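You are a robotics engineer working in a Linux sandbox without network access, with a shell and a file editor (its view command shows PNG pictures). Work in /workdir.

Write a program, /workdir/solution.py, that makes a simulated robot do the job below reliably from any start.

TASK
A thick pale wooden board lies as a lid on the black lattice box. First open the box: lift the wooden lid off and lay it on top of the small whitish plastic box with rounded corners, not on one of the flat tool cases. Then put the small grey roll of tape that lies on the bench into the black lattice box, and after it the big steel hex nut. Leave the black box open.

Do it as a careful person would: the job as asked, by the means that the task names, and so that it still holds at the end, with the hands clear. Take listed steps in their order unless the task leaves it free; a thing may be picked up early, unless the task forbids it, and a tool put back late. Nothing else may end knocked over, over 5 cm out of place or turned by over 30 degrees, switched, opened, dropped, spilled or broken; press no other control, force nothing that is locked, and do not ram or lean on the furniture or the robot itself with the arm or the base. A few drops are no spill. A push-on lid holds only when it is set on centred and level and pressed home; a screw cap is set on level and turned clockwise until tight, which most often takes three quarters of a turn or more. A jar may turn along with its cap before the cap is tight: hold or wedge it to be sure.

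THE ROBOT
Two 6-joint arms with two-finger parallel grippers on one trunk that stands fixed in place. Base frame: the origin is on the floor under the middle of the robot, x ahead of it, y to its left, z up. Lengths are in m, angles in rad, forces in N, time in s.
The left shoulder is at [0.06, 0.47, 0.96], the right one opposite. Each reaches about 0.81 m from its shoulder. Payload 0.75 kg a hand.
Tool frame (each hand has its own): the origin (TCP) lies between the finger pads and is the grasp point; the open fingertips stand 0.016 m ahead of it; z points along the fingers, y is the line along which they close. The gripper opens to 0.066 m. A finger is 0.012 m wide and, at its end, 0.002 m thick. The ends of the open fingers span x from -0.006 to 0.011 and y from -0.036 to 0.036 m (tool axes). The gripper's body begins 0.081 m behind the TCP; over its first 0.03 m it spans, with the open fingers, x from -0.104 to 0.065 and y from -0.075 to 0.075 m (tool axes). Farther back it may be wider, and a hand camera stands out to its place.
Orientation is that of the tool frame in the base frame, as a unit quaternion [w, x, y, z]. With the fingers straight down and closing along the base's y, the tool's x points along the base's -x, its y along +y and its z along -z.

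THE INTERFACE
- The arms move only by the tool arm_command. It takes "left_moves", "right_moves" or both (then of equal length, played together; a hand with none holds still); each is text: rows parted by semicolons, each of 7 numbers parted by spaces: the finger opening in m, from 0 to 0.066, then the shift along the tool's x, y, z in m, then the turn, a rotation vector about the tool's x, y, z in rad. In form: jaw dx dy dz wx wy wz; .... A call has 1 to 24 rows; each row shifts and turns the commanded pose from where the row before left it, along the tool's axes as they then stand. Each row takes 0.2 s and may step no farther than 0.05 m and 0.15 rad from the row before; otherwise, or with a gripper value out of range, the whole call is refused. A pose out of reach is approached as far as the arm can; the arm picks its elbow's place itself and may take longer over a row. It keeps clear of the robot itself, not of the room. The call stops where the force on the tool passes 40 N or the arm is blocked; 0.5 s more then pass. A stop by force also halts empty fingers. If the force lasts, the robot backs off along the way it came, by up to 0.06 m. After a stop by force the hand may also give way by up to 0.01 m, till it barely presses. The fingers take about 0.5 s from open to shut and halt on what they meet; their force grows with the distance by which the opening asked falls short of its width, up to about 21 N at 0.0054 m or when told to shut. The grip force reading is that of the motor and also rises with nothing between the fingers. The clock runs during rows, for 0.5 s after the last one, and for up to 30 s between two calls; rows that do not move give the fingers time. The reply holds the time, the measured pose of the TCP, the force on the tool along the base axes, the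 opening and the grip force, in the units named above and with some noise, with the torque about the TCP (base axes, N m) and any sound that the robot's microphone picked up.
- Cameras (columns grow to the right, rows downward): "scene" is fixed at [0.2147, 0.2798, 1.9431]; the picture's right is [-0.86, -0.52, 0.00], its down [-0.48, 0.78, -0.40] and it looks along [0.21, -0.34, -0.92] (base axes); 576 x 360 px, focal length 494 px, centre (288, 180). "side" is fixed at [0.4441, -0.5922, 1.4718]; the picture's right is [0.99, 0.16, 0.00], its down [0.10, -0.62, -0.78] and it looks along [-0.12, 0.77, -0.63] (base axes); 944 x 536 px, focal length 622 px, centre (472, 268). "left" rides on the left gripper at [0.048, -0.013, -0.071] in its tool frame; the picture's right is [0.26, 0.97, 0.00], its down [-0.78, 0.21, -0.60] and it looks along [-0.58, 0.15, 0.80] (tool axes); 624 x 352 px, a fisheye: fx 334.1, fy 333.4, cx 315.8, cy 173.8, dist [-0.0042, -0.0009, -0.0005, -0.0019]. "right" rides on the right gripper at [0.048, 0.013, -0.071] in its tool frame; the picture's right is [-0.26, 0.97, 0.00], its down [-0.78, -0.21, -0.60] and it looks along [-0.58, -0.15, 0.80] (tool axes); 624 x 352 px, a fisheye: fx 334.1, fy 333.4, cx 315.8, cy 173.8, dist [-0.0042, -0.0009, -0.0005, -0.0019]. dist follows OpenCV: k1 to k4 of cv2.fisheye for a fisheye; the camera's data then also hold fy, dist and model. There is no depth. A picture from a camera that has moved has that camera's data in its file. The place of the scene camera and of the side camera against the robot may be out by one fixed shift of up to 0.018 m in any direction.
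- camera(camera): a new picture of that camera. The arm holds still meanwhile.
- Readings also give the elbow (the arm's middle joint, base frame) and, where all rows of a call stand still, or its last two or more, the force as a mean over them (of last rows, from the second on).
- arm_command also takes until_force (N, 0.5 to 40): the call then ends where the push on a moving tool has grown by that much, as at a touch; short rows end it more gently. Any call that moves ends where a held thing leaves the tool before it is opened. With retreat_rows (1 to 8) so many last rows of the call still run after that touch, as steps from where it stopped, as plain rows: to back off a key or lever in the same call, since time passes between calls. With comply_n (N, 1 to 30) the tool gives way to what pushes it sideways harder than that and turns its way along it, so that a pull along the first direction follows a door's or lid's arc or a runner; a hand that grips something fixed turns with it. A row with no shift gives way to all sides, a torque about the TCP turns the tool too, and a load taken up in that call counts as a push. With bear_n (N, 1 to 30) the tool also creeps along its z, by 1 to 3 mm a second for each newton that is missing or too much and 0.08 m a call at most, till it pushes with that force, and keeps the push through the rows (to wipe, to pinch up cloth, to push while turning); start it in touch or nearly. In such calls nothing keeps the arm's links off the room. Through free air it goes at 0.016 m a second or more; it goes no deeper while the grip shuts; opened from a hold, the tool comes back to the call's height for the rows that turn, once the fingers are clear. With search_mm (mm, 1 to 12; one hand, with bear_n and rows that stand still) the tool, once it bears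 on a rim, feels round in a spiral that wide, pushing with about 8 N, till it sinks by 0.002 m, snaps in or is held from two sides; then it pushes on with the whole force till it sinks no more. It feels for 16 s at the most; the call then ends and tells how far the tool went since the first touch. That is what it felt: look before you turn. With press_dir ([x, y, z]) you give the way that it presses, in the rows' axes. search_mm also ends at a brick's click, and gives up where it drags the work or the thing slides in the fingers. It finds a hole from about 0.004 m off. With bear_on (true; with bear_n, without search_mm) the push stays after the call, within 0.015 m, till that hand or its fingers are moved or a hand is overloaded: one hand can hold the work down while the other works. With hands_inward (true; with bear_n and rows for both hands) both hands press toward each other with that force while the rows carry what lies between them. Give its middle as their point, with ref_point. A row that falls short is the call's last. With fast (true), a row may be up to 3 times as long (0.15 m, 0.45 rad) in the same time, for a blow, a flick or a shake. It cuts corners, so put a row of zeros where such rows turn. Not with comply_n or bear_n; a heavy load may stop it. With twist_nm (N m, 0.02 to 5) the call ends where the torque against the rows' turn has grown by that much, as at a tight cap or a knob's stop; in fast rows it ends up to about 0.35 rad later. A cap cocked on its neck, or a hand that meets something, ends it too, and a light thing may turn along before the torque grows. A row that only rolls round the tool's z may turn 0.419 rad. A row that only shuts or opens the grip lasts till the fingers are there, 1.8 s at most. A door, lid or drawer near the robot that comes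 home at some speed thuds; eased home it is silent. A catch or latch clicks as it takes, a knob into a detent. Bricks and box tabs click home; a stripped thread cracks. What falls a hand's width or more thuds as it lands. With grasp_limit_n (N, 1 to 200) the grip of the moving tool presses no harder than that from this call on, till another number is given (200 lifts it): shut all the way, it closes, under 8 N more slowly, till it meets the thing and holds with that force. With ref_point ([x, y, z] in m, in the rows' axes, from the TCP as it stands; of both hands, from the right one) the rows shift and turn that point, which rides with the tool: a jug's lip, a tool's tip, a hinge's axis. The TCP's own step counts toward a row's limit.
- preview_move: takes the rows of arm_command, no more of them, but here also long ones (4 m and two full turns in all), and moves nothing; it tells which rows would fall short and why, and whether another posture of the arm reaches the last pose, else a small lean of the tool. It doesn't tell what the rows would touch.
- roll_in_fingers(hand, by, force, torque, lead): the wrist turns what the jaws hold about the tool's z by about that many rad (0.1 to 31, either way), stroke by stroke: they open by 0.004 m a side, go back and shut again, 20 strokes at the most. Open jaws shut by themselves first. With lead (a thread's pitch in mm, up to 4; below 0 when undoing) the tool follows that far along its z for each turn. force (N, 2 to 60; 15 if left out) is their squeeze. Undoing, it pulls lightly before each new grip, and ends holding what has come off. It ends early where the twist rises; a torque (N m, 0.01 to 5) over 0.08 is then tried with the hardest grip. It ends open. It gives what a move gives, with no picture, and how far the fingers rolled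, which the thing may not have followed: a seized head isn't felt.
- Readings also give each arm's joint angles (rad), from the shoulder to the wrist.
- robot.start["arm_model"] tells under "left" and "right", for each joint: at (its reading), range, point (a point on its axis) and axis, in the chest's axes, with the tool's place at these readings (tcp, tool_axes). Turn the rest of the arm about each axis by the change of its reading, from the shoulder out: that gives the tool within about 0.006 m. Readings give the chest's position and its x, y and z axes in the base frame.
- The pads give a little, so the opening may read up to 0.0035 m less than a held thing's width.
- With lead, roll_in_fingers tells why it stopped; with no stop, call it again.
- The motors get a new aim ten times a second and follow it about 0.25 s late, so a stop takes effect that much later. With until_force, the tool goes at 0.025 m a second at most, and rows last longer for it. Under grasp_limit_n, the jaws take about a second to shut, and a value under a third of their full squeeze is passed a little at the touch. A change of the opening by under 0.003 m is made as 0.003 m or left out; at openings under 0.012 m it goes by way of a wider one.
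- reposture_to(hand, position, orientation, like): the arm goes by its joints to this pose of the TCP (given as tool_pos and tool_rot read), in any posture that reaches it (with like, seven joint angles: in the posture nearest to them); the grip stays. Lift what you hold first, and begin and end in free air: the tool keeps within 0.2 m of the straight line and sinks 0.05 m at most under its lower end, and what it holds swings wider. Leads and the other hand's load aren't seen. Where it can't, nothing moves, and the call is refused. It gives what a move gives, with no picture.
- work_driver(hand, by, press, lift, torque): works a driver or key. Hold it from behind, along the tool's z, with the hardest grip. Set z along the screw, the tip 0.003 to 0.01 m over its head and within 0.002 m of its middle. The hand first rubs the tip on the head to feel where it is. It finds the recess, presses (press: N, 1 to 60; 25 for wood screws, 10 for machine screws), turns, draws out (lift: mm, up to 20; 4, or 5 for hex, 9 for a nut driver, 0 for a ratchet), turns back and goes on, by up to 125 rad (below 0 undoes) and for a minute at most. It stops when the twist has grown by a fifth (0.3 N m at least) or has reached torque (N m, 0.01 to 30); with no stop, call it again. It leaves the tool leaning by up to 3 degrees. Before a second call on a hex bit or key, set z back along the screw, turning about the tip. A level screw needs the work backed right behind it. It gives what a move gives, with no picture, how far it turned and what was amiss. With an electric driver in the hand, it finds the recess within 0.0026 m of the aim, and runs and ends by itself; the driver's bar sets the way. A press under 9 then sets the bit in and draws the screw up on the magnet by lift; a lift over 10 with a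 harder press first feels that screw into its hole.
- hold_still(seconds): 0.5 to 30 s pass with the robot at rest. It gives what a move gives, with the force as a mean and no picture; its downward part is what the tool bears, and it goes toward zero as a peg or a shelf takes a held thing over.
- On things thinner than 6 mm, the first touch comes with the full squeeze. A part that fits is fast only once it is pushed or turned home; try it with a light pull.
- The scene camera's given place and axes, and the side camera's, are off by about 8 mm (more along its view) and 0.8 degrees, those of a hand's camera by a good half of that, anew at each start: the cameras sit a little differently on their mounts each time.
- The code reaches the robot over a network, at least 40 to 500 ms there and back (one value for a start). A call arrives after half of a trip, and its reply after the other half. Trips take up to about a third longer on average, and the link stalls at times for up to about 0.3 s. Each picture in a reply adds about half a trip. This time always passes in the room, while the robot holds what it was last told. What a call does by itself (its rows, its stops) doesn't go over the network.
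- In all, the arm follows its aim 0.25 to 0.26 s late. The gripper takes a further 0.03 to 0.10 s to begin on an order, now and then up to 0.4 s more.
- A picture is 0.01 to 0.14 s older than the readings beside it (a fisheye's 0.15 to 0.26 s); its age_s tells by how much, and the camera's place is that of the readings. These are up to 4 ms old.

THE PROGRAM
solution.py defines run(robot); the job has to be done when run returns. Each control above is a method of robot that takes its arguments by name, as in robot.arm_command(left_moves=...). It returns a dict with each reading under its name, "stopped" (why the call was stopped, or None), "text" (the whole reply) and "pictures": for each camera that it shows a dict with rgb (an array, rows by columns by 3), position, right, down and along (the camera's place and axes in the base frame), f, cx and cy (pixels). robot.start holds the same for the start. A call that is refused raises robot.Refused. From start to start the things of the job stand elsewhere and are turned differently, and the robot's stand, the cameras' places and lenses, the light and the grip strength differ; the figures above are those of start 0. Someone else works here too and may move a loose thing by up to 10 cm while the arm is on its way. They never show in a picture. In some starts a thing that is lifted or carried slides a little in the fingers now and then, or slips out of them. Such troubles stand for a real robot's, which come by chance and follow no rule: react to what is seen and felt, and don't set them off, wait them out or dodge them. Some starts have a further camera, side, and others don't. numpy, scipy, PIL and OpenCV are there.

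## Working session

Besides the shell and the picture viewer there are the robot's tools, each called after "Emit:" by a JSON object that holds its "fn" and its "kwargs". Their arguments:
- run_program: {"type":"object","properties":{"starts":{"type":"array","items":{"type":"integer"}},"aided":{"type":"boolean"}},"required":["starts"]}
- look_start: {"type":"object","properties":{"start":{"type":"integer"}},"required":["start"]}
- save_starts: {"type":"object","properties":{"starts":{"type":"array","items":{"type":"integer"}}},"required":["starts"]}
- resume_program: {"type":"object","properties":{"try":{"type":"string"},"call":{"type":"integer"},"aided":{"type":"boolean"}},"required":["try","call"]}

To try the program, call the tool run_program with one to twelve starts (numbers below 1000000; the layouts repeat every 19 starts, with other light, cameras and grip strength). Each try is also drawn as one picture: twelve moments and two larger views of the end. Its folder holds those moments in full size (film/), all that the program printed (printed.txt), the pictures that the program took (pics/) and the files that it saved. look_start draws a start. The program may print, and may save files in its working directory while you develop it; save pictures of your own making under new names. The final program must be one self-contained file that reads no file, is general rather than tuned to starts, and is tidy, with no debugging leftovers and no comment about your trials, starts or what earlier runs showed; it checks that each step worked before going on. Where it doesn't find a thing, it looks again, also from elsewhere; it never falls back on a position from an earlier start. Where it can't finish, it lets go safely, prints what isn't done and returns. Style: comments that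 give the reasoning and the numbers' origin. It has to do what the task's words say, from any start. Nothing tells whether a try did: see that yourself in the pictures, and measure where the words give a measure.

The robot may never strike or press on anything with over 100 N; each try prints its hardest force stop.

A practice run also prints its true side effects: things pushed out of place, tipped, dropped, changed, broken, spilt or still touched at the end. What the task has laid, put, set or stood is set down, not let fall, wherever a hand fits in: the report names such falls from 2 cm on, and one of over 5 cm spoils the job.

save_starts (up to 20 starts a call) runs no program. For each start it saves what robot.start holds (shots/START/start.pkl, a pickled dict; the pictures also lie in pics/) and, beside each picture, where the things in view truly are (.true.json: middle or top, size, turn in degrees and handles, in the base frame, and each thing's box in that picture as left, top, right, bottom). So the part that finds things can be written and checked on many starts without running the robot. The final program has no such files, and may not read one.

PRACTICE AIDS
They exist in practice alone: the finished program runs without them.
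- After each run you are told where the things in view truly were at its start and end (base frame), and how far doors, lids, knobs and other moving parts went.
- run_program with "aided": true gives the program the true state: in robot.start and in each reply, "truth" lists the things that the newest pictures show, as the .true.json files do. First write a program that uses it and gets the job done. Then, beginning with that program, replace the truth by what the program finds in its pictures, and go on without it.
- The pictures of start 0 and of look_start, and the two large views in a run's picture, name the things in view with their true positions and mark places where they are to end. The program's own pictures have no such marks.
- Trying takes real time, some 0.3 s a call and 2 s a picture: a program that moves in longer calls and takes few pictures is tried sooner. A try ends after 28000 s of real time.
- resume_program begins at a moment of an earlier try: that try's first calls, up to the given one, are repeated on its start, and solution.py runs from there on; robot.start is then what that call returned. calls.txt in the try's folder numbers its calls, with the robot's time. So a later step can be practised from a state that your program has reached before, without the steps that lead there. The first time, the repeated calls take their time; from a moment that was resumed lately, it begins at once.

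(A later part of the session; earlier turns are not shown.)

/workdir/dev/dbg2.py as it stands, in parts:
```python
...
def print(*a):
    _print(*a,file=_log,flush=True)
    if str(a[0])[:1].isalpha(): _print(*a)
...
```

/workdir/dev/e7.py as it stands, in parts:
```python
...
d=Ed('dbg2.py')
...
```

```bash
cd /workdir; sed -n 290,660p solution.py; cat dev/t34.py
```

```text
    count = int(max(np.linalg.norm(shift) / min(step, 0.049), np.linalg.norm(spin) / 0.147)) + 1
    return [(start[0] + u * shift, start[1] @ turn(u * spin)) for u in np.arange(1, count + 1) / count]


# ---------------------------------------------------------------- pictures

class View:
    """A picture (as Lab colours) with the camera that took it."""

    def __init__(self, picture):
        self.picture = picture
        self.eye = np.array(picture["position"], float)
        self.axes = np.array([picture["right"], picture["down"], picture["along"]], float)
        rgb = cv2.GaussianBlur(picture["rgb"].astype(np.float32) / 255, (0, 0), 0.7)
        self.lab = cv2.cvtColor(rgb, cv2.COLOR_RGB2Lab)
        self.clear = np.zeros(rgb.shape[:2], np.uint8)     # 1 where nothing known is in the way
        self.clear[2:-2, 2:-2] = 1

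    def pixels(self, points):
        """Where points of the base frame lie in the picture (pinhole, or OpenCV's fisheye model)."""
        p, c = self.picture, (points - self.eye) @ self.axes.T
        if p.get("model") == "fisheye":
            radius = np.hypot(c[..., 0], c[..., 1]) + 1e-9
            angle = np.minimum(np.arctan2(radius, c[..., 2]), 1.5)
            scale = angle * np.polyval([*p["dist"][::-1], 1], angle**2) / radius
        else:
            scale = 1 / np.maximum(c[..., 2], 1e-3)
        return c[..., :2] * scale[..., None] * [p["f"], p.get("fy", p["f"])] + [p["cx"] - 0.5, p["cy"] - 0.5]

    def colours(self, pixels):
        return lookup(self.lab, pixels)

    def sees(self, pixels):
        return lookup(self.clear, pixels, cv2.INTER_NEAREST) > 0

    def cover(self, corners):
        """Mark the picture as hidden by the convex body with these corners."""
        rim = silhouette(corners, self.eye)
        points = along_edges(rim, np.roll(rim, -1, 0), 0.006)[0]
        outline = [self.pixels(points).round().astype(np.int32)]
        cv2.fillPoly(self.clear, outline, 0)
        cv2.polylines(self.clear, outline, True, 0, 5)


def lookup(image, pixels, how=cv2.INTER_LINEAR):
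    grid = pixels.astype(np.float32).reshape(len(pixels), -1, 2)
    return cv2.remap(image, grid, None, how).reshape(pixels.shape[:-1] + image.shape[2:])


def silhouette(corners, eye):
    """Those corners of a convex body that outline it for this eye, clockwise as seen."""
    rays = corners - eye
    rays /= np.linalg.norm(rays, axis=1)[:, None]
    ahead = rays.mean(0) / np.linalg.norm(rays.mean(0))
    across = np.linalg.svd(ahead[None])[2][1]
    flat = rays @ np.array([across, np.cross(ahead, across)]).T / np.maximum(rays @ ahead, 0.02)[:, None]
    return corners[cv2.convexHull(flat.astype(np.float32), returnPoints=False)[:, 0]]


def along_edges(starts, ends, spacing):
    """Points spread along these edges, and the edges' directions there."""
    lengths = np.linalg.norm(ends - starts, axis=1) + 1e-9
    total = np.cumsum(lengths)
    marks = np.arange(spacing / 2, total[-1], spacing)
    edge = np.searchsorted(total, marks)
    directions = (ends - starts)[edge] / lengths[edge, None]
    return ends[edge] - directions * (total[edge] - marks)[:, None], directions


def match_edges(view, edges, place, numbers, contrast):
    """Find the few numbers for which a model's edges lie on edges of the picture.

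    place(numbers) gives the model's position and axes, where each number is expected to be 0 give
    or take 1; edges(eye) gives points and directions of the edges that show from an eye in the
    model's frame. The search sets out from the given numbers. Each round reads the contrast across
    every edge point, some pixels to both sides, and then tries thousands of changes of the numbers
    against that table, closing in on the best.

    Returns the numbers, their covariance, the mean edge score (0 to 1) and the share of edge in view.
    """
    random, count = np.random.default_rng(0), len(numbers)
    same = np.eye(count)
    for narrowing in (1, 0.4, 0.15, 0):
        position, axes = place(numbers)
        points, directions = edges((view.eye - position) @ axes)
        pixels = view.pixels(position + points @ axes.T)
        tangent = view.pixels(position + (points + 1e-4 * directions) @ axes.T) - pixels
        tangent /= np.linalg.norm(tangent, axis=1)[:, None] + 1e-12
        outward = tangent[:, ::-1] * [1, -1]
        slopes = np.array([100 * ((view.pixels(position + points @ axes.T) - pixels) * outward).sum(1)
                           for position, axes in map(place, numbers + 0.01 * same)])
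        shown = view.sees(pixels)
        if shown.sum() < 8:
            return numbers, same, 0.0, 0.0
        reach = int(max(narrowing * min(2.2 * np.linalg.norm(slopes[:, shown], axis=0).mean(), 70), 4))
        if reach == 4 and 0 < narrowing < 1:
            continue
        probes = pixels[:, None] + np.arange(-reach - 2, reach + 2.1, 0.5)[:, None] * outward[:, None]
        seen = view.sees(probes)
        seen = seen[:, :-4] & seen[:, 4:]
        used = seen.any(1) | shown
        probes, tangent, slopes, seen = probes[used], tangent[used], slopes[:, used], seen[used]
        colours = sum(view.colours(probes + k * tangent[:, None]) for k in (-1.5, 0, 1.5)) / 3
        strength = contrast(colours[:, :-4], colours[:, 4:]).astype(np.float32) * seen
        # Strong edges count alike, yet keep their peak; hidden places count as a weak edge.
        table = strength / (cv2.dilate(strength, np.ones((1, 9))) + 4.0)
        table[~seen] = 0.25
        rows, mean, normal = np.arange(len(table)), np.zeros(count), slopes @ slopes.T / len(table)
        scatter = np.linalg.inv(same + normal * (1.5 / reach)**2)
        for _ in range(12):
            blur = np.sqrt(np.trace(scatter @ normal))
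            soft = cv2.GaussianBlur(table, (0, 1), max(0.25 * blur, 0.3) * 2)
            tries = mean + random.standard_normal((2000, count)) @ np.linalg.cholesky(scatter).T
            columns = np.clip(2 * (tries @ slopes + reach) + 0.5, 0, table.shape[1] - 1).astype(int)
            value = soft[rows, columns].mean(1) - 0.004 * ((numbers + tries)**2).sum(1)
            best = tries[np.argsort(value)[-40:]]
            mean, scatter = best.mean(0), 0.75 * np.cov(best.T) + 0.25 * scatter
        # What the edges cannot tell goes back to 0; together they tell their place to about 0.25 pixel.
        covariance = np.linalg.inv(same + normal / 0.25**2)
        numbers = (same - covariance) @ (numbers + mean)
    columns = np.clip(2 * (mean @ slopes + reach) + 0.5, 0, table.shape[1] - 1).astype(int)
    score = (table[rows, columns] * seen[rows, columns]).sum() / max(seen[rows, columns].sum(), 1)
    return numbers, covariance, score, shown.mean()


def guesses(count):
    """Where searches for so many numbers set out; clutter can catch a single one."""
    return np.r_[np.zeros((1, count)), 1.4 * np.random.default_rng(0).standard_normal((14, count))]


def any_contrast(inside, outside):
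    """Strength of an edge, from the Lab colours on its two sides."""
    return np.linalg.norm((outside - inside) * [1, 1.5, 1.5], axis=-1)


def dark_inside(inside, outside):
    return np.maximum(outside[..., 0] - inside[..., 0], 0)


# ---------------------------------------------------------------- the things and their looks

BENCH = 0.81    # height of the bench top
FLOOR = 0.004   # thickness of the black box's floor


def ring(radius, height, count=24):
    angles = 2 * np.pi * np.arange(count) / count
    return np.c_[radius * np.cos(angles), radius * np.sin(angles), np.full(count, height)]


def rectangle(half_x, half_y, height, rounding=0.0):
    """Outline at a height, counter-clockwise from above like a ring."""
    arc = np.linspace(0, np.pi / 2, 4) if rounding else [0.0]
    return np.array([[sx * (half_x - rounding), sy * (half_y - rounding), height] + rounding * unit(a + k * np.pi / 2)
                     for k, (sx, sy) in enumerate([(1, 1), (-1, 1), (-1, -1), (1, -1)]) for a in arc])


def block(half_x, half_y, half_z):
    return np.r_[rectangle(half_x, half_y, half_z), rectangle(half_x, half_y, -half_z)]


def loops(outlines, spacing):
    """Edge points of closed outlines, each clockwise as seen round the side that counts as inside."""
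    return along_edges(np.concatenate(outlines), np.concatenate([np.roll(o, -1, 0) for o in outlines]), spacing)


def paler_inside(inside, outside):
    """Pale wood is lighter and less red than the bench, and yellower than white paper."""
    on_bench, on_paper = (outside - inside) @ [-1, 1, 0], (inside - outside)[..., 2] * (outside[..., 0] > 75)
    return np.maximum(np.maximum(on_bench, on_paper), 0)


def yellower_inside(inside, outside):
    return np.maximum(inside[..., 2] - outside[..., 2], 0) + 0.2 * any_contrast(inside, outside)


def greyer_inside(inside, outside):
    return np.maximum((outside - inside) @ [-0.4, 1, 1], 0)


def finger_inside(inside, outside):
    """The fingers are darker than L 40; their hollows, darker still, must not count as edges."""
    return np.maximum(outside[..., 0] - np.maximum(inside[..., 0], 40), 0)


def finger_corners(opening, sign):
    """A finger as a wedge in tool axes, from its tip to 0.06 m behind (read off the hand cameras)."""
    inner = opening / 2
    return np.array([[0.009, inner, TIP], [-0.0013, inner, TIP], [0.019, inner + 0.033, TIP - 0.06],
                     [-0.0227, inner + 0.0058, TIP - 0.06], [0.026, inner + 0.0058, TIP - 0.06],
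                     [-0.0227, inner + 0.033, TIP - 0.06]]) * [1, sign, 1]


def finger_edges(opening):
    """Edge points round the foremost 0.04 m of both fingers."""
    starts, ends = [], []
    for sign in (1, -1):
        a, b, c, d = finger_corners(opening, sign)[:4]
        chain = np.array([b + (d - b) * 2 / 3, b, a, a + (c - a) * 2 / 3])[::sign]
        starts += list(chain[:-1])
        ends += list(chain[1:])
    return along_edges(np.array(starts), np.array(ends), 0.0015)


class Kind:
    """What one sort of thing looks like, in a frame at its middle."""

    def __init__(self, name, body, face, contrast, period, hole=None, outlined=None):
        self.name, self.body, self.contrast = name, body, contrast
        self.period = period        # it looks the same again after this turn; 0 if round
        self.half = np.abs(body).max(0)
        self.face = [face[::-1]] + ([] if hole is None else [hole])     # level outlines seen from above
        self.outlined = outlined    # corners of the part whose silhouette is matched instead
        self.spacing = self.half[0] / 14

    def edges(self, eye):
        return loops(self.face if self.outlined is None else [silhouette(self.outlined, eye)], self.spacing)


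class Beside(Kind):
    """The board as a hand at its own height sees it: its outline and the upright edge nearest the eye."""

    def edges(self, eye):
        points, directions = super().edges(eye)
        if np.any(np.abs(eye[:2]) < self.half[:2] + 0.005):
            return points, directions
        ends = np.r_[np.sign(eye[:2]) * (self.half[:2] - 0.001), 0] + np.outer([-1, 1], self.half[2] * UP)
        # Either face may be the brighter one, so the edge is taken in both directions.
        upright = along_edges(ends, ends[::-1], self.spacing / 2)
        return np.r_[points, upright[0]], np.r_[directions, upright[1]]


# The things' measured sizes: the board that serves as the lid is 0.16 x 0.14 x 0.04 m, the black box
# 0.20 x 0.14 x 0.09, the white box 0.13 x 0.10 x 0.09 with a domed top, the tape 0.06 across and 0.035
# high, the nut 0.03 across its corners and 0.013 high. Bevels, rims and holes are read off pictures.
BOARD = block(0.08, 0.07, 0.02)
BASKET = block(0.10, 0.07, 0.045)
BEVELLED = np.r_[block(0.078, 0.068, 0.02), block(0.08, 0.068, 0.018), block(0.078, 0.07, 0.018)]
DOME = np.r_[rectangle(0.067, 0.052, 0.0135), rectangle(0.065, 0.05, 0.032, 0.013),
             rectangle(0.061, 0.046, 0.041, 0.009), rectangle(0.052, 0.037, 0.045)]
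board = Kind("board", BOARD, BOARD[:4], paler_inside, np.pi)
board_side = Beside("board", BOARD, BOARD[:4], yellower_inside, np.pi, outlined=BEVELLED)
basket = Kind("black box", BASKET, rectangle(0.102, 0.072, 0.02), dark_inside, np.pi, outlined=BASKET)
white = Kind("white box", block(0.065, 0.05, 0.045), rectangle(0.067, 0.052, 0.026, 0.008), greyer_inside, np.pi,
             outlined=DOME)
tape = Kind("tape", np.r_[ring(0.03, 0.0175), ring(0.03, -0.0175)], ring(0.03, 0.0175), greyer_inside, 0,
            hole=ring(0.02, 0.0175))
nut = Kind("nut", np.r_[ring(0.015, 0.0065, 6), ring(0.015, -0.0065, 6)], ring(0.015, 0.0065, 6), greyer_inside,
           np.pi / 3, hole=ring(0.006, 0.0065))


def candidates(view, kind, height, low, high, count):
    """The likeliest (x, y, yaw, score) of a thing with its middle at this height, between two corners.

    The picture is laid flat on the plane of the thing's face, where that has its true size and
    shape whatever the camera, and the outline is tried at every place and turn.
    """
    cell = 0.001 if kind is nut else 0.002
    pad = int(np.hypot(*kind.half[:2]) / cell) + 3
    xs, ys = (np.arange(a - pad * cell, b + pad * cell, cell) for a, b in zip(low, high))
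    grid = np.stack(np.meshgrid(xs, ys, [height + kind.face[0][0, 2]], indexing="ij"), -1)[:, :, 0]
    pixels = view.pixels(grid)
    flat, seen = view.colours(pixels), view.sees(pixels)
    maps = []   # edge strength for each of 16 directions; as in match_edges, hidden places count as weak
    for k in range(16):
        step = np.round(2.3 * unit(k * np.pi / 8)[:2]).astype(int)
        contrast = kind.contrast(np.roll(flat, step, (0, 1)), np.roll(flat, -step, (0, 1))).astype(np.float32)
        known = np.roll(seen, step, (0, 1)) & np.roll(seen, -step, (0, 1))
        maps.append(np.where(known, contrast / (contrast + 8), 0.25).astype(np.float32))
    points, directions = loops(kind.face, 2.5 * kind.spacing)
    facing = np.arctan2(directions[:, 0], -directions[:, 1])
    best = np.zeros((len(xs) - 2 * pad, len(ys) - 2 * pad), np.float32)
    best_yaw = best.copy()
    for yaw in np.arange(0, kind.period + 1e-3, 2 * cell / np.hypot(*kind.half[:2])):
        total = np.zeros_like(best)
        cells = np.round((points @ turn([0, 0, yaw]).T)[:, :2] / cell).astype(int) + pad
        for (i, j), angle in zip(cells, facing + yaw):
            total += maps[round(angle * 8 / np.pi) % 16][i:i + best.shape[0], j:j + best.shape[1]]
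        best_yaw[total > best] = yaw
        best = np.maximum(best, total)
    found = []
    for _ in range(count):
        i, j = np.unravel_index(best.argmax(), best.shape)
        found.append((xs[i + pad], ys[j + pad], best_yaw[i, j], best[i, j] / len(points)))
        cv2.circle(best, (int(j), int(i)), int(0.6 * kind.half[1] / cell), 0, -1)
    return found


class Thing:
    """One thing at a place, with its axes or yaw, its edge score and the share of its edges in view."""

    def __init__(self, kind, place, axes, score=0.0, share=0.0):
        self.kind, self.place, self.score, self.share = kind, np.array(place, float), score, share
        self.axes = axes if np.ndim(axes) else turn([0, 0, axes])
        self.yaw = np.arctan2(self.axes[1, 0], self.axes[0, 0])

    def corners(self):
        return self.place + self.kind.body @ self.axes.T

    def local(self, point):
        return (point - self.place) @ self.axes

    def is_at(self, other, within=0.02):
        return other.kind is self.kind and np.linalg.norm(other.place - self.place) < within

    def moved(self, shift, rotation=np.eye(3)):
        """The thing turned about the origin of its frame, then shifted."""
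        return Thing(self.kind, shift + rotation @ self.place, rotation @ self.axes, self.score, self.share)


def fit(view, guess, shift, rise, yaw, tilt, pivot=None):
    """The thing as the picture has it, near a guess that is unsure by so many m and rad (about a pivot)."""
    pivot = guess.place if pivot is None else pivot

    def place(numbers):
        turned = turn(numbers[3:] * [tilt, tilt, yaw])
        return pivot + turned @ (guess.place - pivot) + numbers[:3] * [shift, shift, rise], turned @ guess.axes

    numbers, _, score, share = match_edges(view, guess.kind.edges, place, np.zeros(6), guess.kind.contrast)
    return Thing(guess.kind, *place(numbers), score, share)


def at_height(view, thing, height):
    """The thing slid along the line of sight to its known height, and laid level."""
    ray = thing.place - view.eye
    return Thing(thing.kind, view.eye + ray * (height - view.eye[2]) / ray[2], thing.yaw, thing.score, thing.share)


def face_colours(view, thing, scale):
    """Colours on the thing's face outline, drawn at this scale round its middle."""
    points = loops(thing.kind.face[:1], thing.kind.spacing)[0] * [scale, scale, 1]
    pixels = view.pixels(thing.place + points @ thing.axes.T)
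    return view.colours(pixels)[view.sees(pixels)]


def unlikeness(view, thing):
    """What counts against a find whose outline fits: the wrong colour, or print on a plain face.

    All but the black box are pale (L over 60), and all but the lid grey (chroma under 8), unlike
    the bench and tool handles. The lid and the white box have plain tops, with dark specks of
    0.45 in L at most, unlike a leaflet of their size.
    """
    face = np.concatenate([loops(thing.kind.face[:1], thing.kind.spacing)[0] * [scale, scale, 1]
                           for scale in ((0.8,) if len(thing.kind.face) > 1 else (0.15, 0.3, 0.45, 0.6, 0.75))])
    pixels = view.pixels(thing.place + face @ thing.axes.T)
    pixels = pixels[view.sees(pixels)]
    if thing.kind is basket or not len(pixels):
        return 0.0
    specks = lookup(cv2.morphologyEx(view.lab[..., 0], cv2.MORPH_BLACKHAT, np.ones((5, 5))), pixels).mean()
    colour = np.median(view.colours(pixels), axis=0)
    return (0.15 * (colour[0] < 45 or (thing.kind is not board and np.hypot(*colour[1:]) > 11))
            + (thing.kind in (board, white)) * np.interp(specks, [0.45, 0.85], [0, 0.15]))


def locate(view, kind, height, low, high, expected=None):
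    """Things of a kind with their middle at about this height, between two corners; the likeliest first.

    The score joins that of the flat search with that of the fit, where hidden edges count as weak.
    """
    rough = [Thing(kind, [x, y, height], yaw, score)
             for x, y, yaw, score in candidates(view, kind, height, low, high, 5)]
    found = []
    for guess in rough + ([Thing(kind, expected.place, expected.yaw, 0.6)] if expected else []):
        thing = fit(view, guess, 0.005, 0.008, 0.3 if kind is nut else 0.07, 0.01)
        thing.score = (guess.score + thing.score * thing.share + 0.25 * (1 - thing.share)) / 2
        found.append(thing)
    return sorted(found, key=lambda thing: -thing.score)


# ---------------------------------------------------------------- room for the hand

import glob,pickle,re,cv2,numpy as np
tiles=[]; allrel=[]
for d in sorted(glob.glob('/workdir/runs/03[0-9]_*')):
    try: L,F=pickle.load(open(d+'/log.pkl','rb')); T=open(d+'/log.txt').read().splitlines()
    except Exception: continue
    M=[(int(re.search(r'\[(\d+)\]',a)[1]),b) for a,b in zip(T,T[1:]) if 'left pinch_lid' in a]
    if len(M)<3: continue
    row=[]
    for k,(i,l) in enumerate(M[-3:]):
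        m=re.search(r'\|n\|([\d.]+) \[(.*?)\].*step \[(.*?)\].*score ([\d.]+)',l)
        if not m: continue
        rel=np.r_[np.array(m[2].split(),float),0]-np.array(m[3].split(),float); row.append(rel)
        if k==2 and np.linalg.norm(rel[:2])>5:
            im=L[i][2]['pictures']['left']['rgb'][...,::-1].copy()
            for f in F:
                if f[0]==i:
                    for p,s in zip(f[3],f[4]): cv2.circle(im,tuple(np.clip(np.round(p),-1e5,1e5).astype(int)),2,(0,255,0) if s else (255,0,255),-1)
            im=im[:320,170:530].copy(); cv2.putText(im,'%s %s %s'%(d.split('/')[-1].replace('start',''),rel.astype(int),m[4]),(4,312),0,.55,(0,255,255),2); tiles.append(im)
    if len(row)==3: allrel.append(row)
A=np.array(allrel); print(len(A),len(tiles)); print('median |change| xy',np.median(np.linalg.norm(A[...,:2],axis=2),0),'90%',np.percentile(np.linalg.norm(A[...,:2],axis=2),90,0)); print('z',np.median(abs(A[...,2]),0),abs(A[...,2]).max(0))
tiles=tiles[:15]; tiles+=[tiles[0]*0]*(-len(tiles)%5)
cv2.imwrite('m1.png',np.vstack([np.hstack(tiles[k:k+5]) for k in range(0,len(tiles),5)]))
```

Emit:
{"fn": "run_program", "kwargs": {"starts": [312,313,314,315,316,317,318,319,320,321,322,323]}}

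```text
start 312: the program ran to its end; ended at 276 s after 121 calls; force stops 0; side effects: none; picture: runs/041_start312/film.png
truly, at the start (base frame, m): shelf board middle [0.517, 0.082, 0.92], turned 173.0 degrees; screw assortment box middle [0.471, -0.209, 0.855], turned 28.0 degrees; tape roll middle [0.39, 0.0, 0.827], turned 0.0 degrees; plastic basket middle [0.517, 0.082, 0.855], turned 83.0 degrees; hex nut middle [0.305, -0.003, 0.816], turned -96.0 degrees; bundled rag middle [0.359, -0.08, 0.827], turned 0.0 degrees; screwdriver middle [0.334, -0.211, 0.821], turned 80.0 degrees; work glove middle [0.427, 0.483, 0.852], turned 100.0 degrees; bundled rain hat middle [0.502, 0.712, 0.856], turned 20.0 degrees; work glove middle [0.408, 0.478, 0.824], turned 70.0 degrees; pump guide sheet middle [0.351, 0.214, 0.81], its own corners [[0.296, 0.12, 0.81], [0.416, 0.127, 0.81], [0.405, 0.307, 0.81], [0.285, 0.3, 0.811]], 100% lying open; cardboard box middle [0.435, -0.45, 0.91], turned 2.0 degrees; hex bolt middle [0.348, 0.342, 0.817], turned 30.0 degrees
truly, at the end (base frame, m): shelf board middle [0.454, -0.197, 0.92], turned -178.0 degrees; screw assortment box middle [0.471, -0.209, 0.855], turned 28.0 degrees; tape roll middle [0.515, 0.132, 0.831], turned 176.0 degrees; plastic basket middle [0.517, 0.085, 0.855], turned 83.0 degrees; hex nut middle [0.499, 0.049, 0.82], turned 83.0 degrees; cardboard box middle [0.435, -0.45, 0.91], turned 2.0 degrees; work glove middle [0.427, 0.483, 0.852], turned 100.0 degrees; work glove middle [0.408, 0.478, 0.824], turned 70.0 degrees; shopping bag middle [0.51, -0.705, 0.974]; hex bolt middle [0.348, 0.342, 0.817], turned 30.0 degrees; bundled rain hat middle [0.502, 0.712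, 0.856], turned 20.0 degrees
truly, parts that move: plumbing cupboard door turns from 0 (shut) to 110 (open) degrees: 0 at the start, 0 to 0 on the way, 0 at the end
Done: the lid lies on the white box, the tape and the nut in the black box.

start 313: the program ran to its end; ended at 250 s after 114 calls; force stops 0; side effects: none; picture: runs/041_start313/film.png
truly, at the start (base frame, m): shelf board middle [0.52, 0.18, 0.92], turned 90.0 degrees; screw assortment box middle [0.5, 0.009, 0.855], turned 83.0 degrees; tape roll middle [0.39, 0.05, 0.827], turned 0.0 degrees; plastic basket middle [0.52, 0.18, 0.855], turned 0.0 degrees; hex nut middle [0.306, 0.077, 0.816], turned 28.0 degrees; bundled rag middle [0.359, -0.03, 0.827], turned 0.0 degrees; screwdriver middle [0.334, -0.161, 0.821], turned 80.0 degrees; pump guide sheet middle [0.351, 0.264, 0.81], its own corners [[0.296, 0.17, 0.81], [0.416, 0.177, 0.81], [0.405, 0.357, 0.81], [0.285, 0.35, 0.811]], 100% lying open; hex bolt middle [0.348, 0.392, 0.817], turned 30.0 degrees; work glove middle [0.549, 0.328, 0.824], turned 92.0 degrees; work glove middle [0.427, 0.533, 0.852], turned 100.0 degrees; work glove middle [0.408, 0.528, 0.824], turned 70.0 degrees; cardboard box middle [0.435, -0.4, 0.91], turned 2.0 degrees
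truly, at the end (base frame, m): shelf board middle [0.48, 0.007, 0.92], turned 94.0 degrees; screw assortment box middle [0.5, 0.009, 0.855], turned 83.0 degrees; tape roll middle [0.469, 0.188, 0.831], turned -139.0 degrees; plastic basket middle [0.518, 0.18, 0.855], turned 0.0 degrees; hex nut middle [0.532, 0.18, 0.82], turned 150.0 degrees; cardboard box middle [0.435, -0.4, 0.91], turned 2.0 degrees; work glove middle [0.427, 0.533, 0.852], turned 100.0 degrees; work glove middle [0.408, 0.528, 0.824], turned 70.0 degrees; shopping bag middle [0.51, -0.655, 0.974]; hex bolt middle [0.348, 0.392, 0.817], turned 30.0 degrees; bundled rain hat middle [0.502, 0.762, 0.856], turned 20.0 degrees
truly, parts that move: plumbing cupboard door turns from 0 (shut) to 110 (open) degrees: 0 at the start, 0 to 0 on the way, 0 at the end
Done: the lid lies on the white box, the tape and the nut in the black box.

start 314: the program ran to its end; ended at 251 s after 118 calls; force stops 0; side effects: none; picture: runs/041_start314/film.png
truly, at the start (base frame, m): shelf board middle [0.553, 0.104, 0.92], turned 178.0 degrees; screw assortment box middle [0.464, -0.171, 0.855], turned -4.0 degrees; tape roll middle [0.39, 0.05, 0.827], turned 0.0 degrees; plastic basket middle [0.553, 0.104, 0.855], turned 88.0 degrees; hex nut middle [0.319, 0.117, 0.816], turned 175.0 degrees; screwdriver middle [0.334, -0.161, 0.821], turned 80.0 degrees; bundled rag middle [0.359, -0.03, 0.827], turned 0.0 degrees; pump guide sheet middle [0.351, 0.264, 0.81], its own corners [[0.296, 0.17, 0.81], [0.416, 0.177, 0.81], [0.405, 0.357, 0.81], [0.285, 0.35, 0.811]], 100% lying open; hex bolt middle [0.348, 0.392, 0.817], turned 30.0 degrees; work glove middle [0.549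, 0.328, 0.824], turned 92.0 degrees; cardboard box middle [0.435, -0.4, 0.91], turned 2.0 degrees; work glove middle [0.427, 0.533, 0.852], turned 100.0 degrees; work glove middle [0.408, 0.528, 0.824], turned 70.0 degrees
truly, at the end (base frame, m): shelf board middle [0.451, -0.151, 0.92], turned 169.0 degrees; screw assortment box middle [0.464, -0.171, 0.855], turned -4.0 degrees; tape roll middle [0.547, 0.155, 0.831], turned -90.0 degrees; plastic basket middle [0.553, 0.105, 0.855], turned 88.0 degrees; hex nut middle [0.559, 0.072, 0.82], turned 88.0 degrees; cardboard box middle [0.435, -0.4, 0.91], turned 2.0 degrees; work glove middle [0.427, 0.533, 0.852], turned 100.0 degrees; work glove middle [0.408, 0.528, 0.824], turned 70.0 degrees; shopping bag middle [0.51, -0.655, 0.974]; hex bolt middle [0.348, 0.392, 0.817], turned 30.0 degrees; bundled rain hat middle [0.502, 0.762, 0.856], turned 20.0 degrees
truly, parts that move: plumbing cupboard door turns from 0 (shut) to 110 (open) degrees: 0 at the start, 0 to 0 on the way, 0 at the end
Done: the lid lies on the white box, the tape and the nut in the black box.

start 315: the program ran to its end; ended at 275 s after 125 calls; force stops 0; side effects: none; picture: runs/041_start315/film.png
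truly, at the start (base frame, m): shelf board middle [0.52, 0.18, 0.92], turned 90.0 degrees; screw assortment box middle [0.494, -0.009, 0.855], turned -84.0 degrees; tape roll middle [0.39, 0.05, 0.827], turned 0.0 degrees; plastic basket middle [0.52, 0.18, 0.855], turned 0.0 degrees; hex nut middle [0.318, 0.06, 0.816], turned -70.0 degrees; bundled rag middle [0.359, -0.03, 0.827], turned 0.0 degrees; screwdriver middle [0.334, -0.161, 0.821], turned 80.0 degrees; pump guide sheet middle [0.351, 0.264, 0.81], its own corners [[0.296, 0.17, 0.81], [0.416, 0.177, 0.81], [0.405, 0.357, 0.81], [0.285, 0.35, 0.811]], 100% lying open; hex bolt middle [0.348, 0.392, 0.817], turned 30.0 degrees; work glove middle [0.549, 0.328, 0.824], turned 92.0 degrees; cardboard box middle [0.435, -0.4, 0.91], turned 2.0 degrees; work glove middle [0.427, 0.533, 0.852], turned 100.0 degrees; work glove middle [0.408, 0.528, 0.824], turned 70.0 degrees
truly, at the end (base frame, m): shelf board middle [0.477, -0.009, 0.92], turned 83.0 degrees; screw assortment box middle [0.493, -0.009, 0.855], turned -85.0 degrees; tape roll middle [0.469, 0.18, 0.831], turned -111.0 degrees; plastic basket middle [0.518, 0.18, 0.855], turned 0.0 degrees; hex nut middle [0.553, 0.177, 0.82], turned 48.0 degrees; cardboard box middle [0.435, -0.4, 0.91], turned 2.0 degrees; work glove middle [0.427, 0.533, 0.852], turned 100.0 degrees; work glove middle [0.408, 0.528, 0.824], turned 70.0 degrees; shopping bag middle [0.51, -0.655, 0.974]; hex bolt middle [0.348, 0.392, 0.817], turned 30.0 degrees; bundled rain hat middle [0.502, 0.762, 0.856], turned 20.0 degrees
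truly, parts that move: plumbing cupboard door turns from 0 (shut) to 110 (open) degrees: 0 at the start, 0 to 0 on the way, 0 at the end
Done: the lid lies on the white box, the tape and the nut in the black box.

start 316: the program ran to its end; ended at 238 s after 118 calls; force stops 0; side effects: none; picture: runs/041_start316/film.png
truly, at the start (base frame, m): shelf board middle [0.47, 0.18, 0.92], turned 90.0 degrees; screw assortment box middle [0.445, -0.032, 0.855], turned -92.0 degrees; tape roll middle [0.34, 0.05, 0.827], turned 0.0 degrees; plastic basket middle [0.47, 0.18, 0.855], turned 0.0 degrees; hex nut middle [0.323, 0.139, 0.816], turned -99.0 degrees; bundled rag middle [0.309, -0.03, 0.827], turned 0.0 degrees; screwdriver middle [0.284, -0.161, 0.821], turned 80.0 degrees; pump guide sheet middle [0.301, 0.264, 0.81], its own corners [[0.246, 0.17, 0.81], [0.366, 0.177, 0.81], [0.355, 0.357, 0.81], [0.235, 0.35, 0.811]], 100% lying open; hex bolt middle [0.298, 0.392, 0.817], turned 30.0 degrees; cardboard box middle [0.385, -0.4, 0.91], turned 2.0 degrees; heater guide sheet middle [0.67, -0.12, 0.97], its own corners [[0.769, -0.212, 0.97], [0.781, -0.043, 0.97], [0.571, -0.028, 0.97], [0.559, -0.197, 0.97]], 100% lying open; work glove middle [0.499, 0.328, 0.824], turned 92.0 degrees; cardboard box middle [0.67, -0.12, 0.89], turned 0.0 degrees; work glove middle [0.377, 0.533, 0.852], turned 100.0 degrees
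truly, at the end (base frame, m): shelf board middle [0.425, -0.032, 0.92], turned 97.0 degrees; screw assortment box middle [0.445, -0.032, 0.855], turned -92.0 degrees; tape roll middle [0.519, 0.161, 0.831], turned -20.0 degrees; plastic basket middle [0.468, 0.18, 0.855], turned 0.0 degrees; hex nut middle [0.461, 0.181, 0.82], turned -131.0 degrees; cardboard box middle [0.385, -0.4, 0.91], turned 2.0 degrees; work glove middle [0.377, 0.533, 0.852], turned 100.0 degrees; shopping bag middle [0.46, -0.655, 0.974]; work glove middle [0.358, 0.528, 0.824], turned 70.0 degrees; hex bolt middle [0.298, 0.392, 0.817], turned 30.0 degrees; bundled rain hat middle [0.452, 0.762, 0.856], turned 20.0 degrees; box middle [0.34, -0.835, 0.852], turned 6.0 degrees
Done: the lid lies on the white box, the tape and the nut in the black box.

start 317: the program ran to its end; ended at 249 s after 117 calls; force stops 0; side effects: none; picture: runs/041_start317/film.png
truly, at the start (base frame, m): shelf board middle [0.52, 0.18, 0.92], turned 90.0 degrees; screw assortment box middle [0.524, -0.092, 0.855], turned -87.0 degrees; tape roll middle [0.39, 0.05, 0.827], turned 0.0 degrees; plastic basket middle [0.52, 0.18, 0.855], turned 0.0 degrees; hex nut middle [0.31, 0.059, 0.816], turned -46.0 degrees; screwdriver middle [0.334, -0.161, 0.821], turned 80.0 degrees; bundled rag middle [0.359, -0.03, 0.827], turned 0.0 degrees; pump guide sheet middle [0.351, 0.264, 0.81], its own corners [[0.296, 0.17, 0.81], [0.416, 0.177, 0.81], [0.405, 0.357, 0.81], [0.285, 0.35, 0.811]], 100% lying open; hex bolt middle [0.348, 0.392, 0.817], turned 30.0 degrees; cardboard box middle [0.435, -0.4, 0.91], turned 2.0 degrees; work glove middle [0.549, 0.328, 0.824], turned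 92.0 degrees; work glove middle [0.427, 0.533, 0.852], turned 100.0 degrees; work glove middle [0.408, 0.528, 0.824], turned 70.0 degrees
truly, at the end (base frame, m): shelf board middle [0.5, -0.094, 0.92], turned 93.0 degrees; screw assortment box middle [0.522, -0.092, 0.855], turned -87.0 degrees; tape roll middle [0.555, 0.194, 0.831], turned 27.0 degrees; plastic basket middle [0.518, 0.18, 0.855], turned 0.0 degrees; hex nut middle [0.496, 0.179, 0.82], turned -31.0 degrees; cardboard box middle [0.435, -0.4, 0.91], turned 2.0 degrees; work glove middle [0.427, 0.533, 0.852], turned 100.0 degrees; work glove middle [0.408, 0.528, 0.824], turned 70.0 degrees; shopping bag middle [0.51, -0.655, 0.974]; hex bolt middle [0.348, 0.392, 0.817], turned 30.0 degrees; bundled rain hat middle [0.502, 0.762, 0.856], turned 20.0 degrees
truly, parts that move: plumbing cupboard door turns from 0 (shut) to 110 (open) degrees: 0 at the start, 0 to 0 on the way, 0 at the end
Done: the lid lies on the white box, the tape and the nut in the black box.

start 318: the program ran to its end; ended at 276 s after 120 calls; force stops 0; side effects: none; picture: runs/041_start318/film.png
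truly, at the start (base frame, m): shelf board middle [0.47, 0.18, 0.92], turned 90.0 degrees; screw assortment box middle [0.387, -0.143, 0.855], turned 90.0 degrees; tape roll middle [0.34, 0.05, 0.827], turned 0.0 degrees; plastic basket middle [0.47, 0.18, 0.855], turned 0.0 degrees; hex nut middle [0.261, 0.141, 0.816], turned 42.0 degrees; bundled rag middle [0.309, -0.03, 0.827], turned 0.0 degrees; screwdriver middle [0.284, -0.161, 0.821], turned 80.0 degrees; pump guide sheet middle [0.301, 0.264, 0.81], its own corners [[0.246, 0.17, 0.81], [0.366, 0.177, 0.81], [0.355, 0.357, 0.81], [0.235, 0.35, 0.811]], 100% lying open; hex bolt middle [0.298, 0.392, 0.817], turned 30.0 degrees; work glove middle [0.499, 0.328, 0.824], turned 92.0 degrees; cardboard box middle [0.385, -0.4, 0.91], turned 2.0 degrees; heater guide sheet middle [0.67, -0.12, 0.97], its own corners [[0.769, -0.212, 0.97], [0.781, -0.043, 0.97], [0.571, -0.028, 0.97], [0.559, -0.197, 0.97]], 100% lying open; work glove middle [0.377, 0.533, 0.852], turned 100.0 degrees; work glove middle [0.358, 0.528, 0.824], turned 70.0 degrees; cardboard box middle [0.67, -0.12, 0.89], turned 0.0 degrees
truly, at the end (base frame, m): shelf board middle [0.364, -0.142, 0.92], turned 95.0 degrees; screw assortment box middle [0.387, -0.143, 0.855], turned 90.0 degrees; tape roll middle [0.507, 0.194, 0.831], turned 66.0 degrees; plastic basket middle [0.467, 0.18, 0.855], turned 0.0 degrees; hex nut middle [0.438, 0.182, 0.82], turned -29.0 degrees; cardboard box middle [0.385, -0.4, 0.91], turned 2.0 degrees; work glove middle [0.377, 0.533, 0.852], turned 100.0 degrees; shopping bag middle [0.46, -0.655, 0.974]; work glove middle [0.358, 0.528, 0.824], turned 70.0 degrees; hex bolt middle [0.298, 0.392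, 0.817], turned 30.0 degrees; bundled rain hat middle [0.452, 0.762, 0.856], turned 20.0 degrees; box middle [0.34, -0.835, 0.852], turned 6.0 degrees
truly, parts that move: plumbing cupboard door turns from 0 (shut) to 110 (open) degrees: 0 at the start, 0 to 0 on the way, 0 at the end
Done: the lid lies on the white box, the tape and the nut in the black box.

start 319: the program ran to its end; ended at 297 s after 125 calls; force stops 0; side effects: none; picture: runs/041_start319/film.png
truly, at the start (base frame, m): shelf board middle [0.57, 0.13, 0.92], turned 90.0 degrees; screw assortment box middle [0.548, -0.225, 0.855], turned 149.0 degrees; tape roll middle [0.44, 0.0, 0.827], turned 0.0 degrees; plastic basket middle [0.57, 0.13, 0.855], turned 0.0 degrees; hex nut middle [0.415, 0.064, 0.816], turned -160.0 degrees; screwdriver middle [0.384, -0.211, 0.821], turned 80.0 degrees; bundled rag middle [0.409, -0.08, 0.827], turned 0.0 degrees; bundled rain hat middle [0.552, 0.712, 0.856], turned 20.0 degrees; work glove middle [0.477, 0.483, 0.852], turned 100.0 degrees; parts list sheet middle [0.47, 0.97, 0.81], its own corners [[0.377, 0.835, 0.81], [0.577, 0.845, 0.81], [0.563, 1.105, 0.81], [0.363, 1.095, 0.81]], 100% lying open; work glove middle [0.458, 0.478, 0.824], turned 70.0 degrees; cardboard box middle [0.485, -0.45, 0.91], turned 2.0 degrees
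truly, at the end (base frame, m): shelf board middle [0.526, -0.206, 0.92], turned 77.0 degrees; screw assortment box middle [0.548, -0.225, 0.855], turned 149.0 degrees; tape roll middle [0.612, 0.139, 0.831], turned 44.0 degrees; plastic basket middle [0.569, 0.13, 0.855], turned 0.0 degrees; hex nut middle [0.52, 0.128, 0.82], turned 150.0 degrees; cardboard box middle [0.485, -0.45, 0.91], turned 2.0 degrees; work glove middle [0.477, 0.483, 0.852], turned 100.0 degrees; work glove middle [0.458, 0.478, 0.824], turned 70.0 degrees; hex bolt middle [0.398, 0.342, 0.817], turned 30.0 degrees; shopping bag middle [0.56, -0.705, 0.974]
Done: the lid lies on the white box, the tape and the nut in the black box.

start 320: the program ran to its end; ended at 244 s after 117 calls; force stops 0; side effects: none; picture: runs/041_start320/film.png
truly, at the start (base frame, m): shelf board middle [0.47, 0.18, 0.92], turned 90.0 degrees; screw assortment box middle [0.454, -0.052, 0.855], turned 8.0 degrees; tape roll middle [0.34, 0.05, 0.827], turned 0.0 degrees; plastic basket middle [0.47, 0.18, 0.855], turned 0.0 degrees; hex nut middle [0.408, 0.054, 0.816], turned 86.0 degrees; screwdriver middle [0.284, -0.161, 0.821], turned 80.0 degrees; bundled rag middle [0.309, -0.03, 0.827], turned 0.0 degrees; pump guide sheet middle [0.301, 0.264, 0.81], its own corners [[0.246, 0.17, 0.81], [0.366, 0.177, 0.81], [0.355, 0.357, 0.81], [0.235, 0.35, 0.811]], 100% lying open; hex bolt middle [0.298, 0.392, 0.817], turned 30.0 degrees; cardboard box middle [0.385, -0.4, 0.91], turned 2.0 degrees; work glove middle [0.499, 0.328, 0.824], turned 92.0 degrees; heater guide sheet middle [0.67, -0.12, 0.97], its own corners [[0.769, -0.212, 0.97], [0.781, -0.043, 0.97],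 [0.571, -0.028, 0.97], [0.559, -0.197, 0.97]], 100% lying open; work glove middle [0.377, 0.533, 0.852], turned 100.0 degrees; cardboard box middle [0.67, -0.12, 0.89], turned 0.0 degrees; work glove middle [0.358, 0.528, 0.824], turned 70.0 degrees
truly, at the end (base frame, m): shelf board middle [0.422, -0.075, 0.92], turned 101.0 degrees; screw assortment box middle [0.454, -0.052, 0.855], turned 8.0 degrees; tape roll middle [0.516, 0.193, 0.831], turned 69.0 degrees; plastic basket middle [0.467, 0.183, 0.855], turned -1.0 degrees; hex nut middle [0.429, 0.188, 0.82], turned -19.0 degrees; cardboard box middle [0.385, -0.4, 0.91], turned 2.0 degrees; work glove middle [0.377, 0.533, 0.852], turned 100.0 degrees; shopping bag middle [0.46, -0.655, 0.974]; work glove middle [0.358, 0.528, 0.824], turned 70.0 degrees; hex bolt middle [0.298, 0.392, 0.817], turned 30.0 degrees; bundled rain hat middle [0.452, 0.762, 0.856], turned 20.0 degrees; box middle [0.34, -0.835, 0.852], turned 6.0 degrees
Done: the lid lies on the white box, the tape and the nut in the black box.

start 321: the program ran to its end; ended at 279 s after 119 calls; force stops 0; side effects: none; picture: runs/041_start321/film.png
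truly, at the start (base frame, m): shelf board middle [0.47, 0.18, 0.92], turned 90.0 degrees; screw assortment box middle [0.407, -0.174, 0.855], turned -17.0 degrees; tape roll middle [0.34, 0.05, 0.827], turned 0.0 degrees; plastic basket middle [0.47, 0.18, 0.855], turned 0.0 degrees; hex nut middle [0.274, 0.139, 0.816], turned -49.0 degrees; screwdriver middle [0.284, -0.161, 0.821], turned 80.0 degrees; bundled rag middle [0.309, -0.03, 0.827], turned 0.0 degrees; pump guide sheet middle [0.301, 0.264, 0.81], its own corners [[0.246, 0.17, 0.81], [0.366, 0.177, 0.81], [0.355, 0.357, 0.81], [0.235, 0.35, 0.811]], 100% lying open; hex bolt middle [0.298, 0.392, 0.817], turned 30.0 degrees; work glove middle [0.499, 0.328, 0.824], turned 92.0 degrees; cardboard box middle [0.385, -0.4, 0.91], turned 2.0 degrees; heater guide sheet middle [0.67, -0.12, 0.97], its own corners [[0.769, -0.212, 0.97], [0.781, -0.043, 0.97], [0.571, -0.028, 0.97], [0.559, -0.197, 0.97]], 100% lying open; work glove middle [0.377, 0.533, 0.852], turned 100.0 degrees; work glove middle [0.358, 0.528, 0.824], turned 70.0 degrees; cardboard box middle [0.67, -0.12, 0.89], turned 0.0 degrees
truly, at the end (base frame, m): shelf board middle [0.376, -0.167, 0.92], turned 96.0 degrees; screw assortment box middle [0.407, -0.174, 0.855], turned -17.0 degrees; tape roll middle [0.51, 0.187, 0.831], turned 45.0 degrees; plastic basket middle [0.467, 0.18, 0.855], turned 0.0 degrees; hex nut middle [0.45, 0.178, 0.82], turned 29.0 degrees; cardboard box middle [0.385, -0.4, 0.91], turned 2.0 degrees; shopping bag middle [0.46, -0.655, 0.974]; work glove middle [0.377, 0.533, 0.852], turned 100.0 degrees; work glove middle [0.358, 0.528, 0.824], turned 70.0 degrees; hex bolt middle [0.298, 0.392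, 0.817], turned 30.0 degrees; bundled rain hat middle [0.452, 0.762, 0.856], turned 20.0 degrees; box middle [0.34, -0.835, 0.852], turned 6.0 degrees
truly, parts that move: plumbing cupboard door turns from 0 (shut) to 110 (open) degrees: 0 at the start, 0 to 0 on the way, 0 at the end
Done: the lid lies on the white box, the tape and the nut in the black box.

start 322: the program ran to its end; ended at 278 s after 125 calls; force stops 0; side effects: none; picture: runs/041_start322/film.png
truly, at the start (base frame, m): shelf board middle [0.47, 0.13, 0.92], turned 90.0 degrees; screw assortment box middle [0.435, -0.149, 0.855], turned 82.0 degrees; tape roll middle [0.34, 0.0, 0.827], turned 0.0 degrees; plastic basket middle [0.47, 0.13, 0.855], turned 0.0 degrees; hex nut middle [0.279, 0.094, 0.816], turned -120.0 degrees; pump guide sheet middle [0.301, 0.214, 0.81], its own corners [[0.246, 0.12, 0.81], [0.366, 0.127, 0.81], [0.355, 0.307, 0.81], [0.235, 0.3, 0.811]], 100% lying open; hex bolt middle [0.298, 0.342, 0.817], turned 30.0 degrees; bundled rag middle [0.309, -0.08, 0.827], turned 0.0 degrees; screwdriver middle [0.284, -0.211, 0.821], turned 80.0 degrees; work glove middle [0.499, 0.278, 0.824], turned 92.0 degrees; work glove middle [0.377, 0.483, 0.852], turned 100.0 degrees; work glove middle [0.358, 0.478, 0.824], turned 70.0 degrees; cardboard box middle [0.385, -0.45, 0.91], turned 2.0 degrees; heater guide sheet middle [0.67, -0.17, 0.97], its own corners [[0.769, -0.262, 0.97], [0.781, -0.093, 0.97], [0.571, -0.078, 0.97], [0.559, -0.247, 0.97]], 100% lying open
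truly, at the end (base frame, m): shelf board middle [0.41, -0.144, 0.92], turned 96.0 degrees; screw assortment box middle [0.435, -0.149, 0.855], turned 82.0 degrees; tape roll middle [0.519, 0.142, 0.831], turned 67.0 degrees; plastic basket middle [0.467, 0.13, 0.855], turned 0.0 degrees; hex nut middle [0.449, 0.127, 0.82], turned 31.0 degrees; cardboard box middle [0.385, -0.45, 0.91], turned 2.0 degrees; work glove middle [0.377, 0.483, 0.852], turned 100.0 degrees; work glove middle [0.358, 0.478, 0.824], turned 70.0 degrees; shopping bag middle [0.46, -0.705, 0.974]; bundled rain hat middle [0.452, 0.712, 0.856], turned 20.0 degrees; hex bolt middle [0.298, 0.342, 0.817], turned 30.0 degrees
truly, parts that move: plumbing cupboard door turns from 0 (shut) to 110 (open) degrees: 0 at the start, 0 to 0 on the way, 0 at the end
Done: the lid lies on the white box, the tape and the nut in the black box.

start 323: the program ran to its end; ended at 275 s after 115 calls; force stops 0; side effects: none; picture: runs/041_start323/film.png
truly, at the start (base frame, m): shelf board middle [0.52, 0.13, 0.92], turned 90.0 degrees; screw assortment box middle [0.459, -0.217, 0.855], turned -176.0 degrees; tape roll middle [0.39, 0.0, 0.827], turned 0.0 degrees; plastic basket middle [0.52, 0.13, 0.855], turned 0.0 degrees; hex nut middle [0.473, 0.012, 0.816], turned -152.0 degrees; bundled rag middle [0.359, -0.08, 0.827], turned 0.0 degrees; pump guide sheet middle [0.351, 0.214, 0.81], its own corners [[0.296, 0.12, 0.81], [0.416, 0.127, 0.81], [0.405, 0.307, 0.81], [0.285, 0.3, 0.811]], 100% lying open; screwdriver middle [0.334, -0.211, 0.821], turned 80.0 degrees; hex bolt middle [0.348, 0.342, 0.817], turned 30.0 degrees; work glove middle [0.549, 0.278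, 0.824], turned 92.0 degrees; work glove middle [0.427, 0.483, 0.852], turned 100.0 degrees; work glove middle [0.408, 0.478, 0.824], turned 70.0 degrees; cardboard box middle [0.435, -0.45, 0.91], turned 2.0 degrees
truly, at the end (base frame, m): shelf board middle [0.452, -0.2, 0.92], turned -2.0 degrees; screw assortment box middle [0.459, -0.217, 0.855], turned -176.0 degrees; tape roll middle [0.575, 0.138, 0.831], turned 43.0 degrees; plastic basket middle [0.517, 0.13, 0.855], turned 0.0 degrees; hex nut middle [0.51, 0.126, 0.82], turned 159.0 degrees; cardboard box middle [0.435, -0.45, 0.91], turned 2.0 degrees; work glove middle [0.427, 0.483, 0.852], turned 100.0 degrees; work glove middle [0.408, 0.478, 0.824], turned 70.0 degrees; shopping bag middle [0.51, -0.705, 0.974]; hex bolt middle [0.348, 0.342, 0.817], turned 30.0 degrees; bundled rain hat middle [0.502, 0.712, 0.856], turned 20.0 degrees
Done: the lid lies on the white box, the tape and the nut in the black box.
```

```bash
cd /workdir; cat > dev/chk41.py <<'E'
import numpy as np
# start: lid xyz, white xy yaw, tape xyz, basket xy yaw, nut xyz (from the run report)
R={312:([.454,-.197,.92],[.471,-.209,28],[.515,.132,.831],[.517,.085,83],[.499,.049,.82]),
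313:([.48,.007,.92],[.5,.009,83],[.469,.188,.831],[.518,.18,0],[.532,.18,.82]),
314:([.451,-.151,.92],[.464,-.171,-4],[.547,.155,.831],[.553,.105,88],[.559,.072,.82]),
315:([.477,-.009,.92],[.493,-.009,-85],[.469,.18,.831],[.518,.18,0],[.553,.177,.82]),
316:([.425,-.032,.92],[.445,-.032,-92],[.519,.161,.831],[.468,.18,0],[.461,.181,.82]),
317:([.5,-.094,.92],[.522,-.092,-87],[.555,.194,.831],[.518,.18,0],[.496,.179,.82]),
318:([.364,-.142,.92],[.387,-.143,90],[.507,.194,.831],[.467,.18,0],[.438,.182,.82]),
319:([.526,-.206,.92],[.548,-.225,149],[.612,.139,.831],[.569,.13,0],[.52,.128,.82]),
320:([.422,-.075,.92],[.454,-.052,8],[.516,.193,.831],[.467,.183,-1],[.429,.188,.82]),
321:([.376,-.167,.92],[.407,-.174,-17],[.51,.187,.831],[.467,.18,0],[.45,.178,.82]),
322:([.41,-.144,.92],[.435,-.149,82],[.519,.142,.831],[.467,.13,0],[.449,.127,.82]),
323:([.452,-.2,.92],[.459,-.217,-176],[.575,.138,.831],[.517,.13,0],[.51,.126,.82])}
def loc(p,f):
    a=np.radians(f[2]); d=np.subtract(p[:2],f[:2]); return (1000*np.array([d@[np.cos(a),np.sin(a)],d@[-np.sin(a),np.cos(a)]])).round().astype(int)
print("mm; white box half size 65 x 50, black box 100 x 70")
for s,(l,w,t,b,n) in R.items(): print(s,'lid on white',loc(l,w),'tape in black',loc(t,b),'nut in black',loc(n,b))
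E
python dev/chk41.py
```

```text
mm; white box half size 65 x 50, black box 100 x 70
312 lid on white [-9 19] tape in black [46  8] nut in black [-38  13]
313 lid on white [-4 20] tape in black [-49   8] nut in black [14  0]
314 lid on white [-14  19] tape in black [50  8] nut in black [-33  -7]
315 lid on white [ -1 -16] tape in black [-49   0] nut in black [35 -3]
316 lid on white [  1 -20] tape in black [ 51 -19] nut in black [-7  1]
317 lid on white [  1 -22] tape in black [37 14] nut in black [-22  -1]
318 lid on white [ 1 23] tape in black [40 14] nut in black [-29   2]
319 lid on white [29 -5] tape in black [43  9] nut in black [-49  -2]
320 lid on white [-35 -18] tape in black [49 11] nut in black [-38   4]
321 lid on white [-32  -2] tape in black [43  7] nut in black [-17  -2]
322 lid on white [ 1 25] tape in black [52 12] nut in black [-18  -3]
323 lid on white [  6 -17] tape in black [58  8] nut in black [-7 -4]
```

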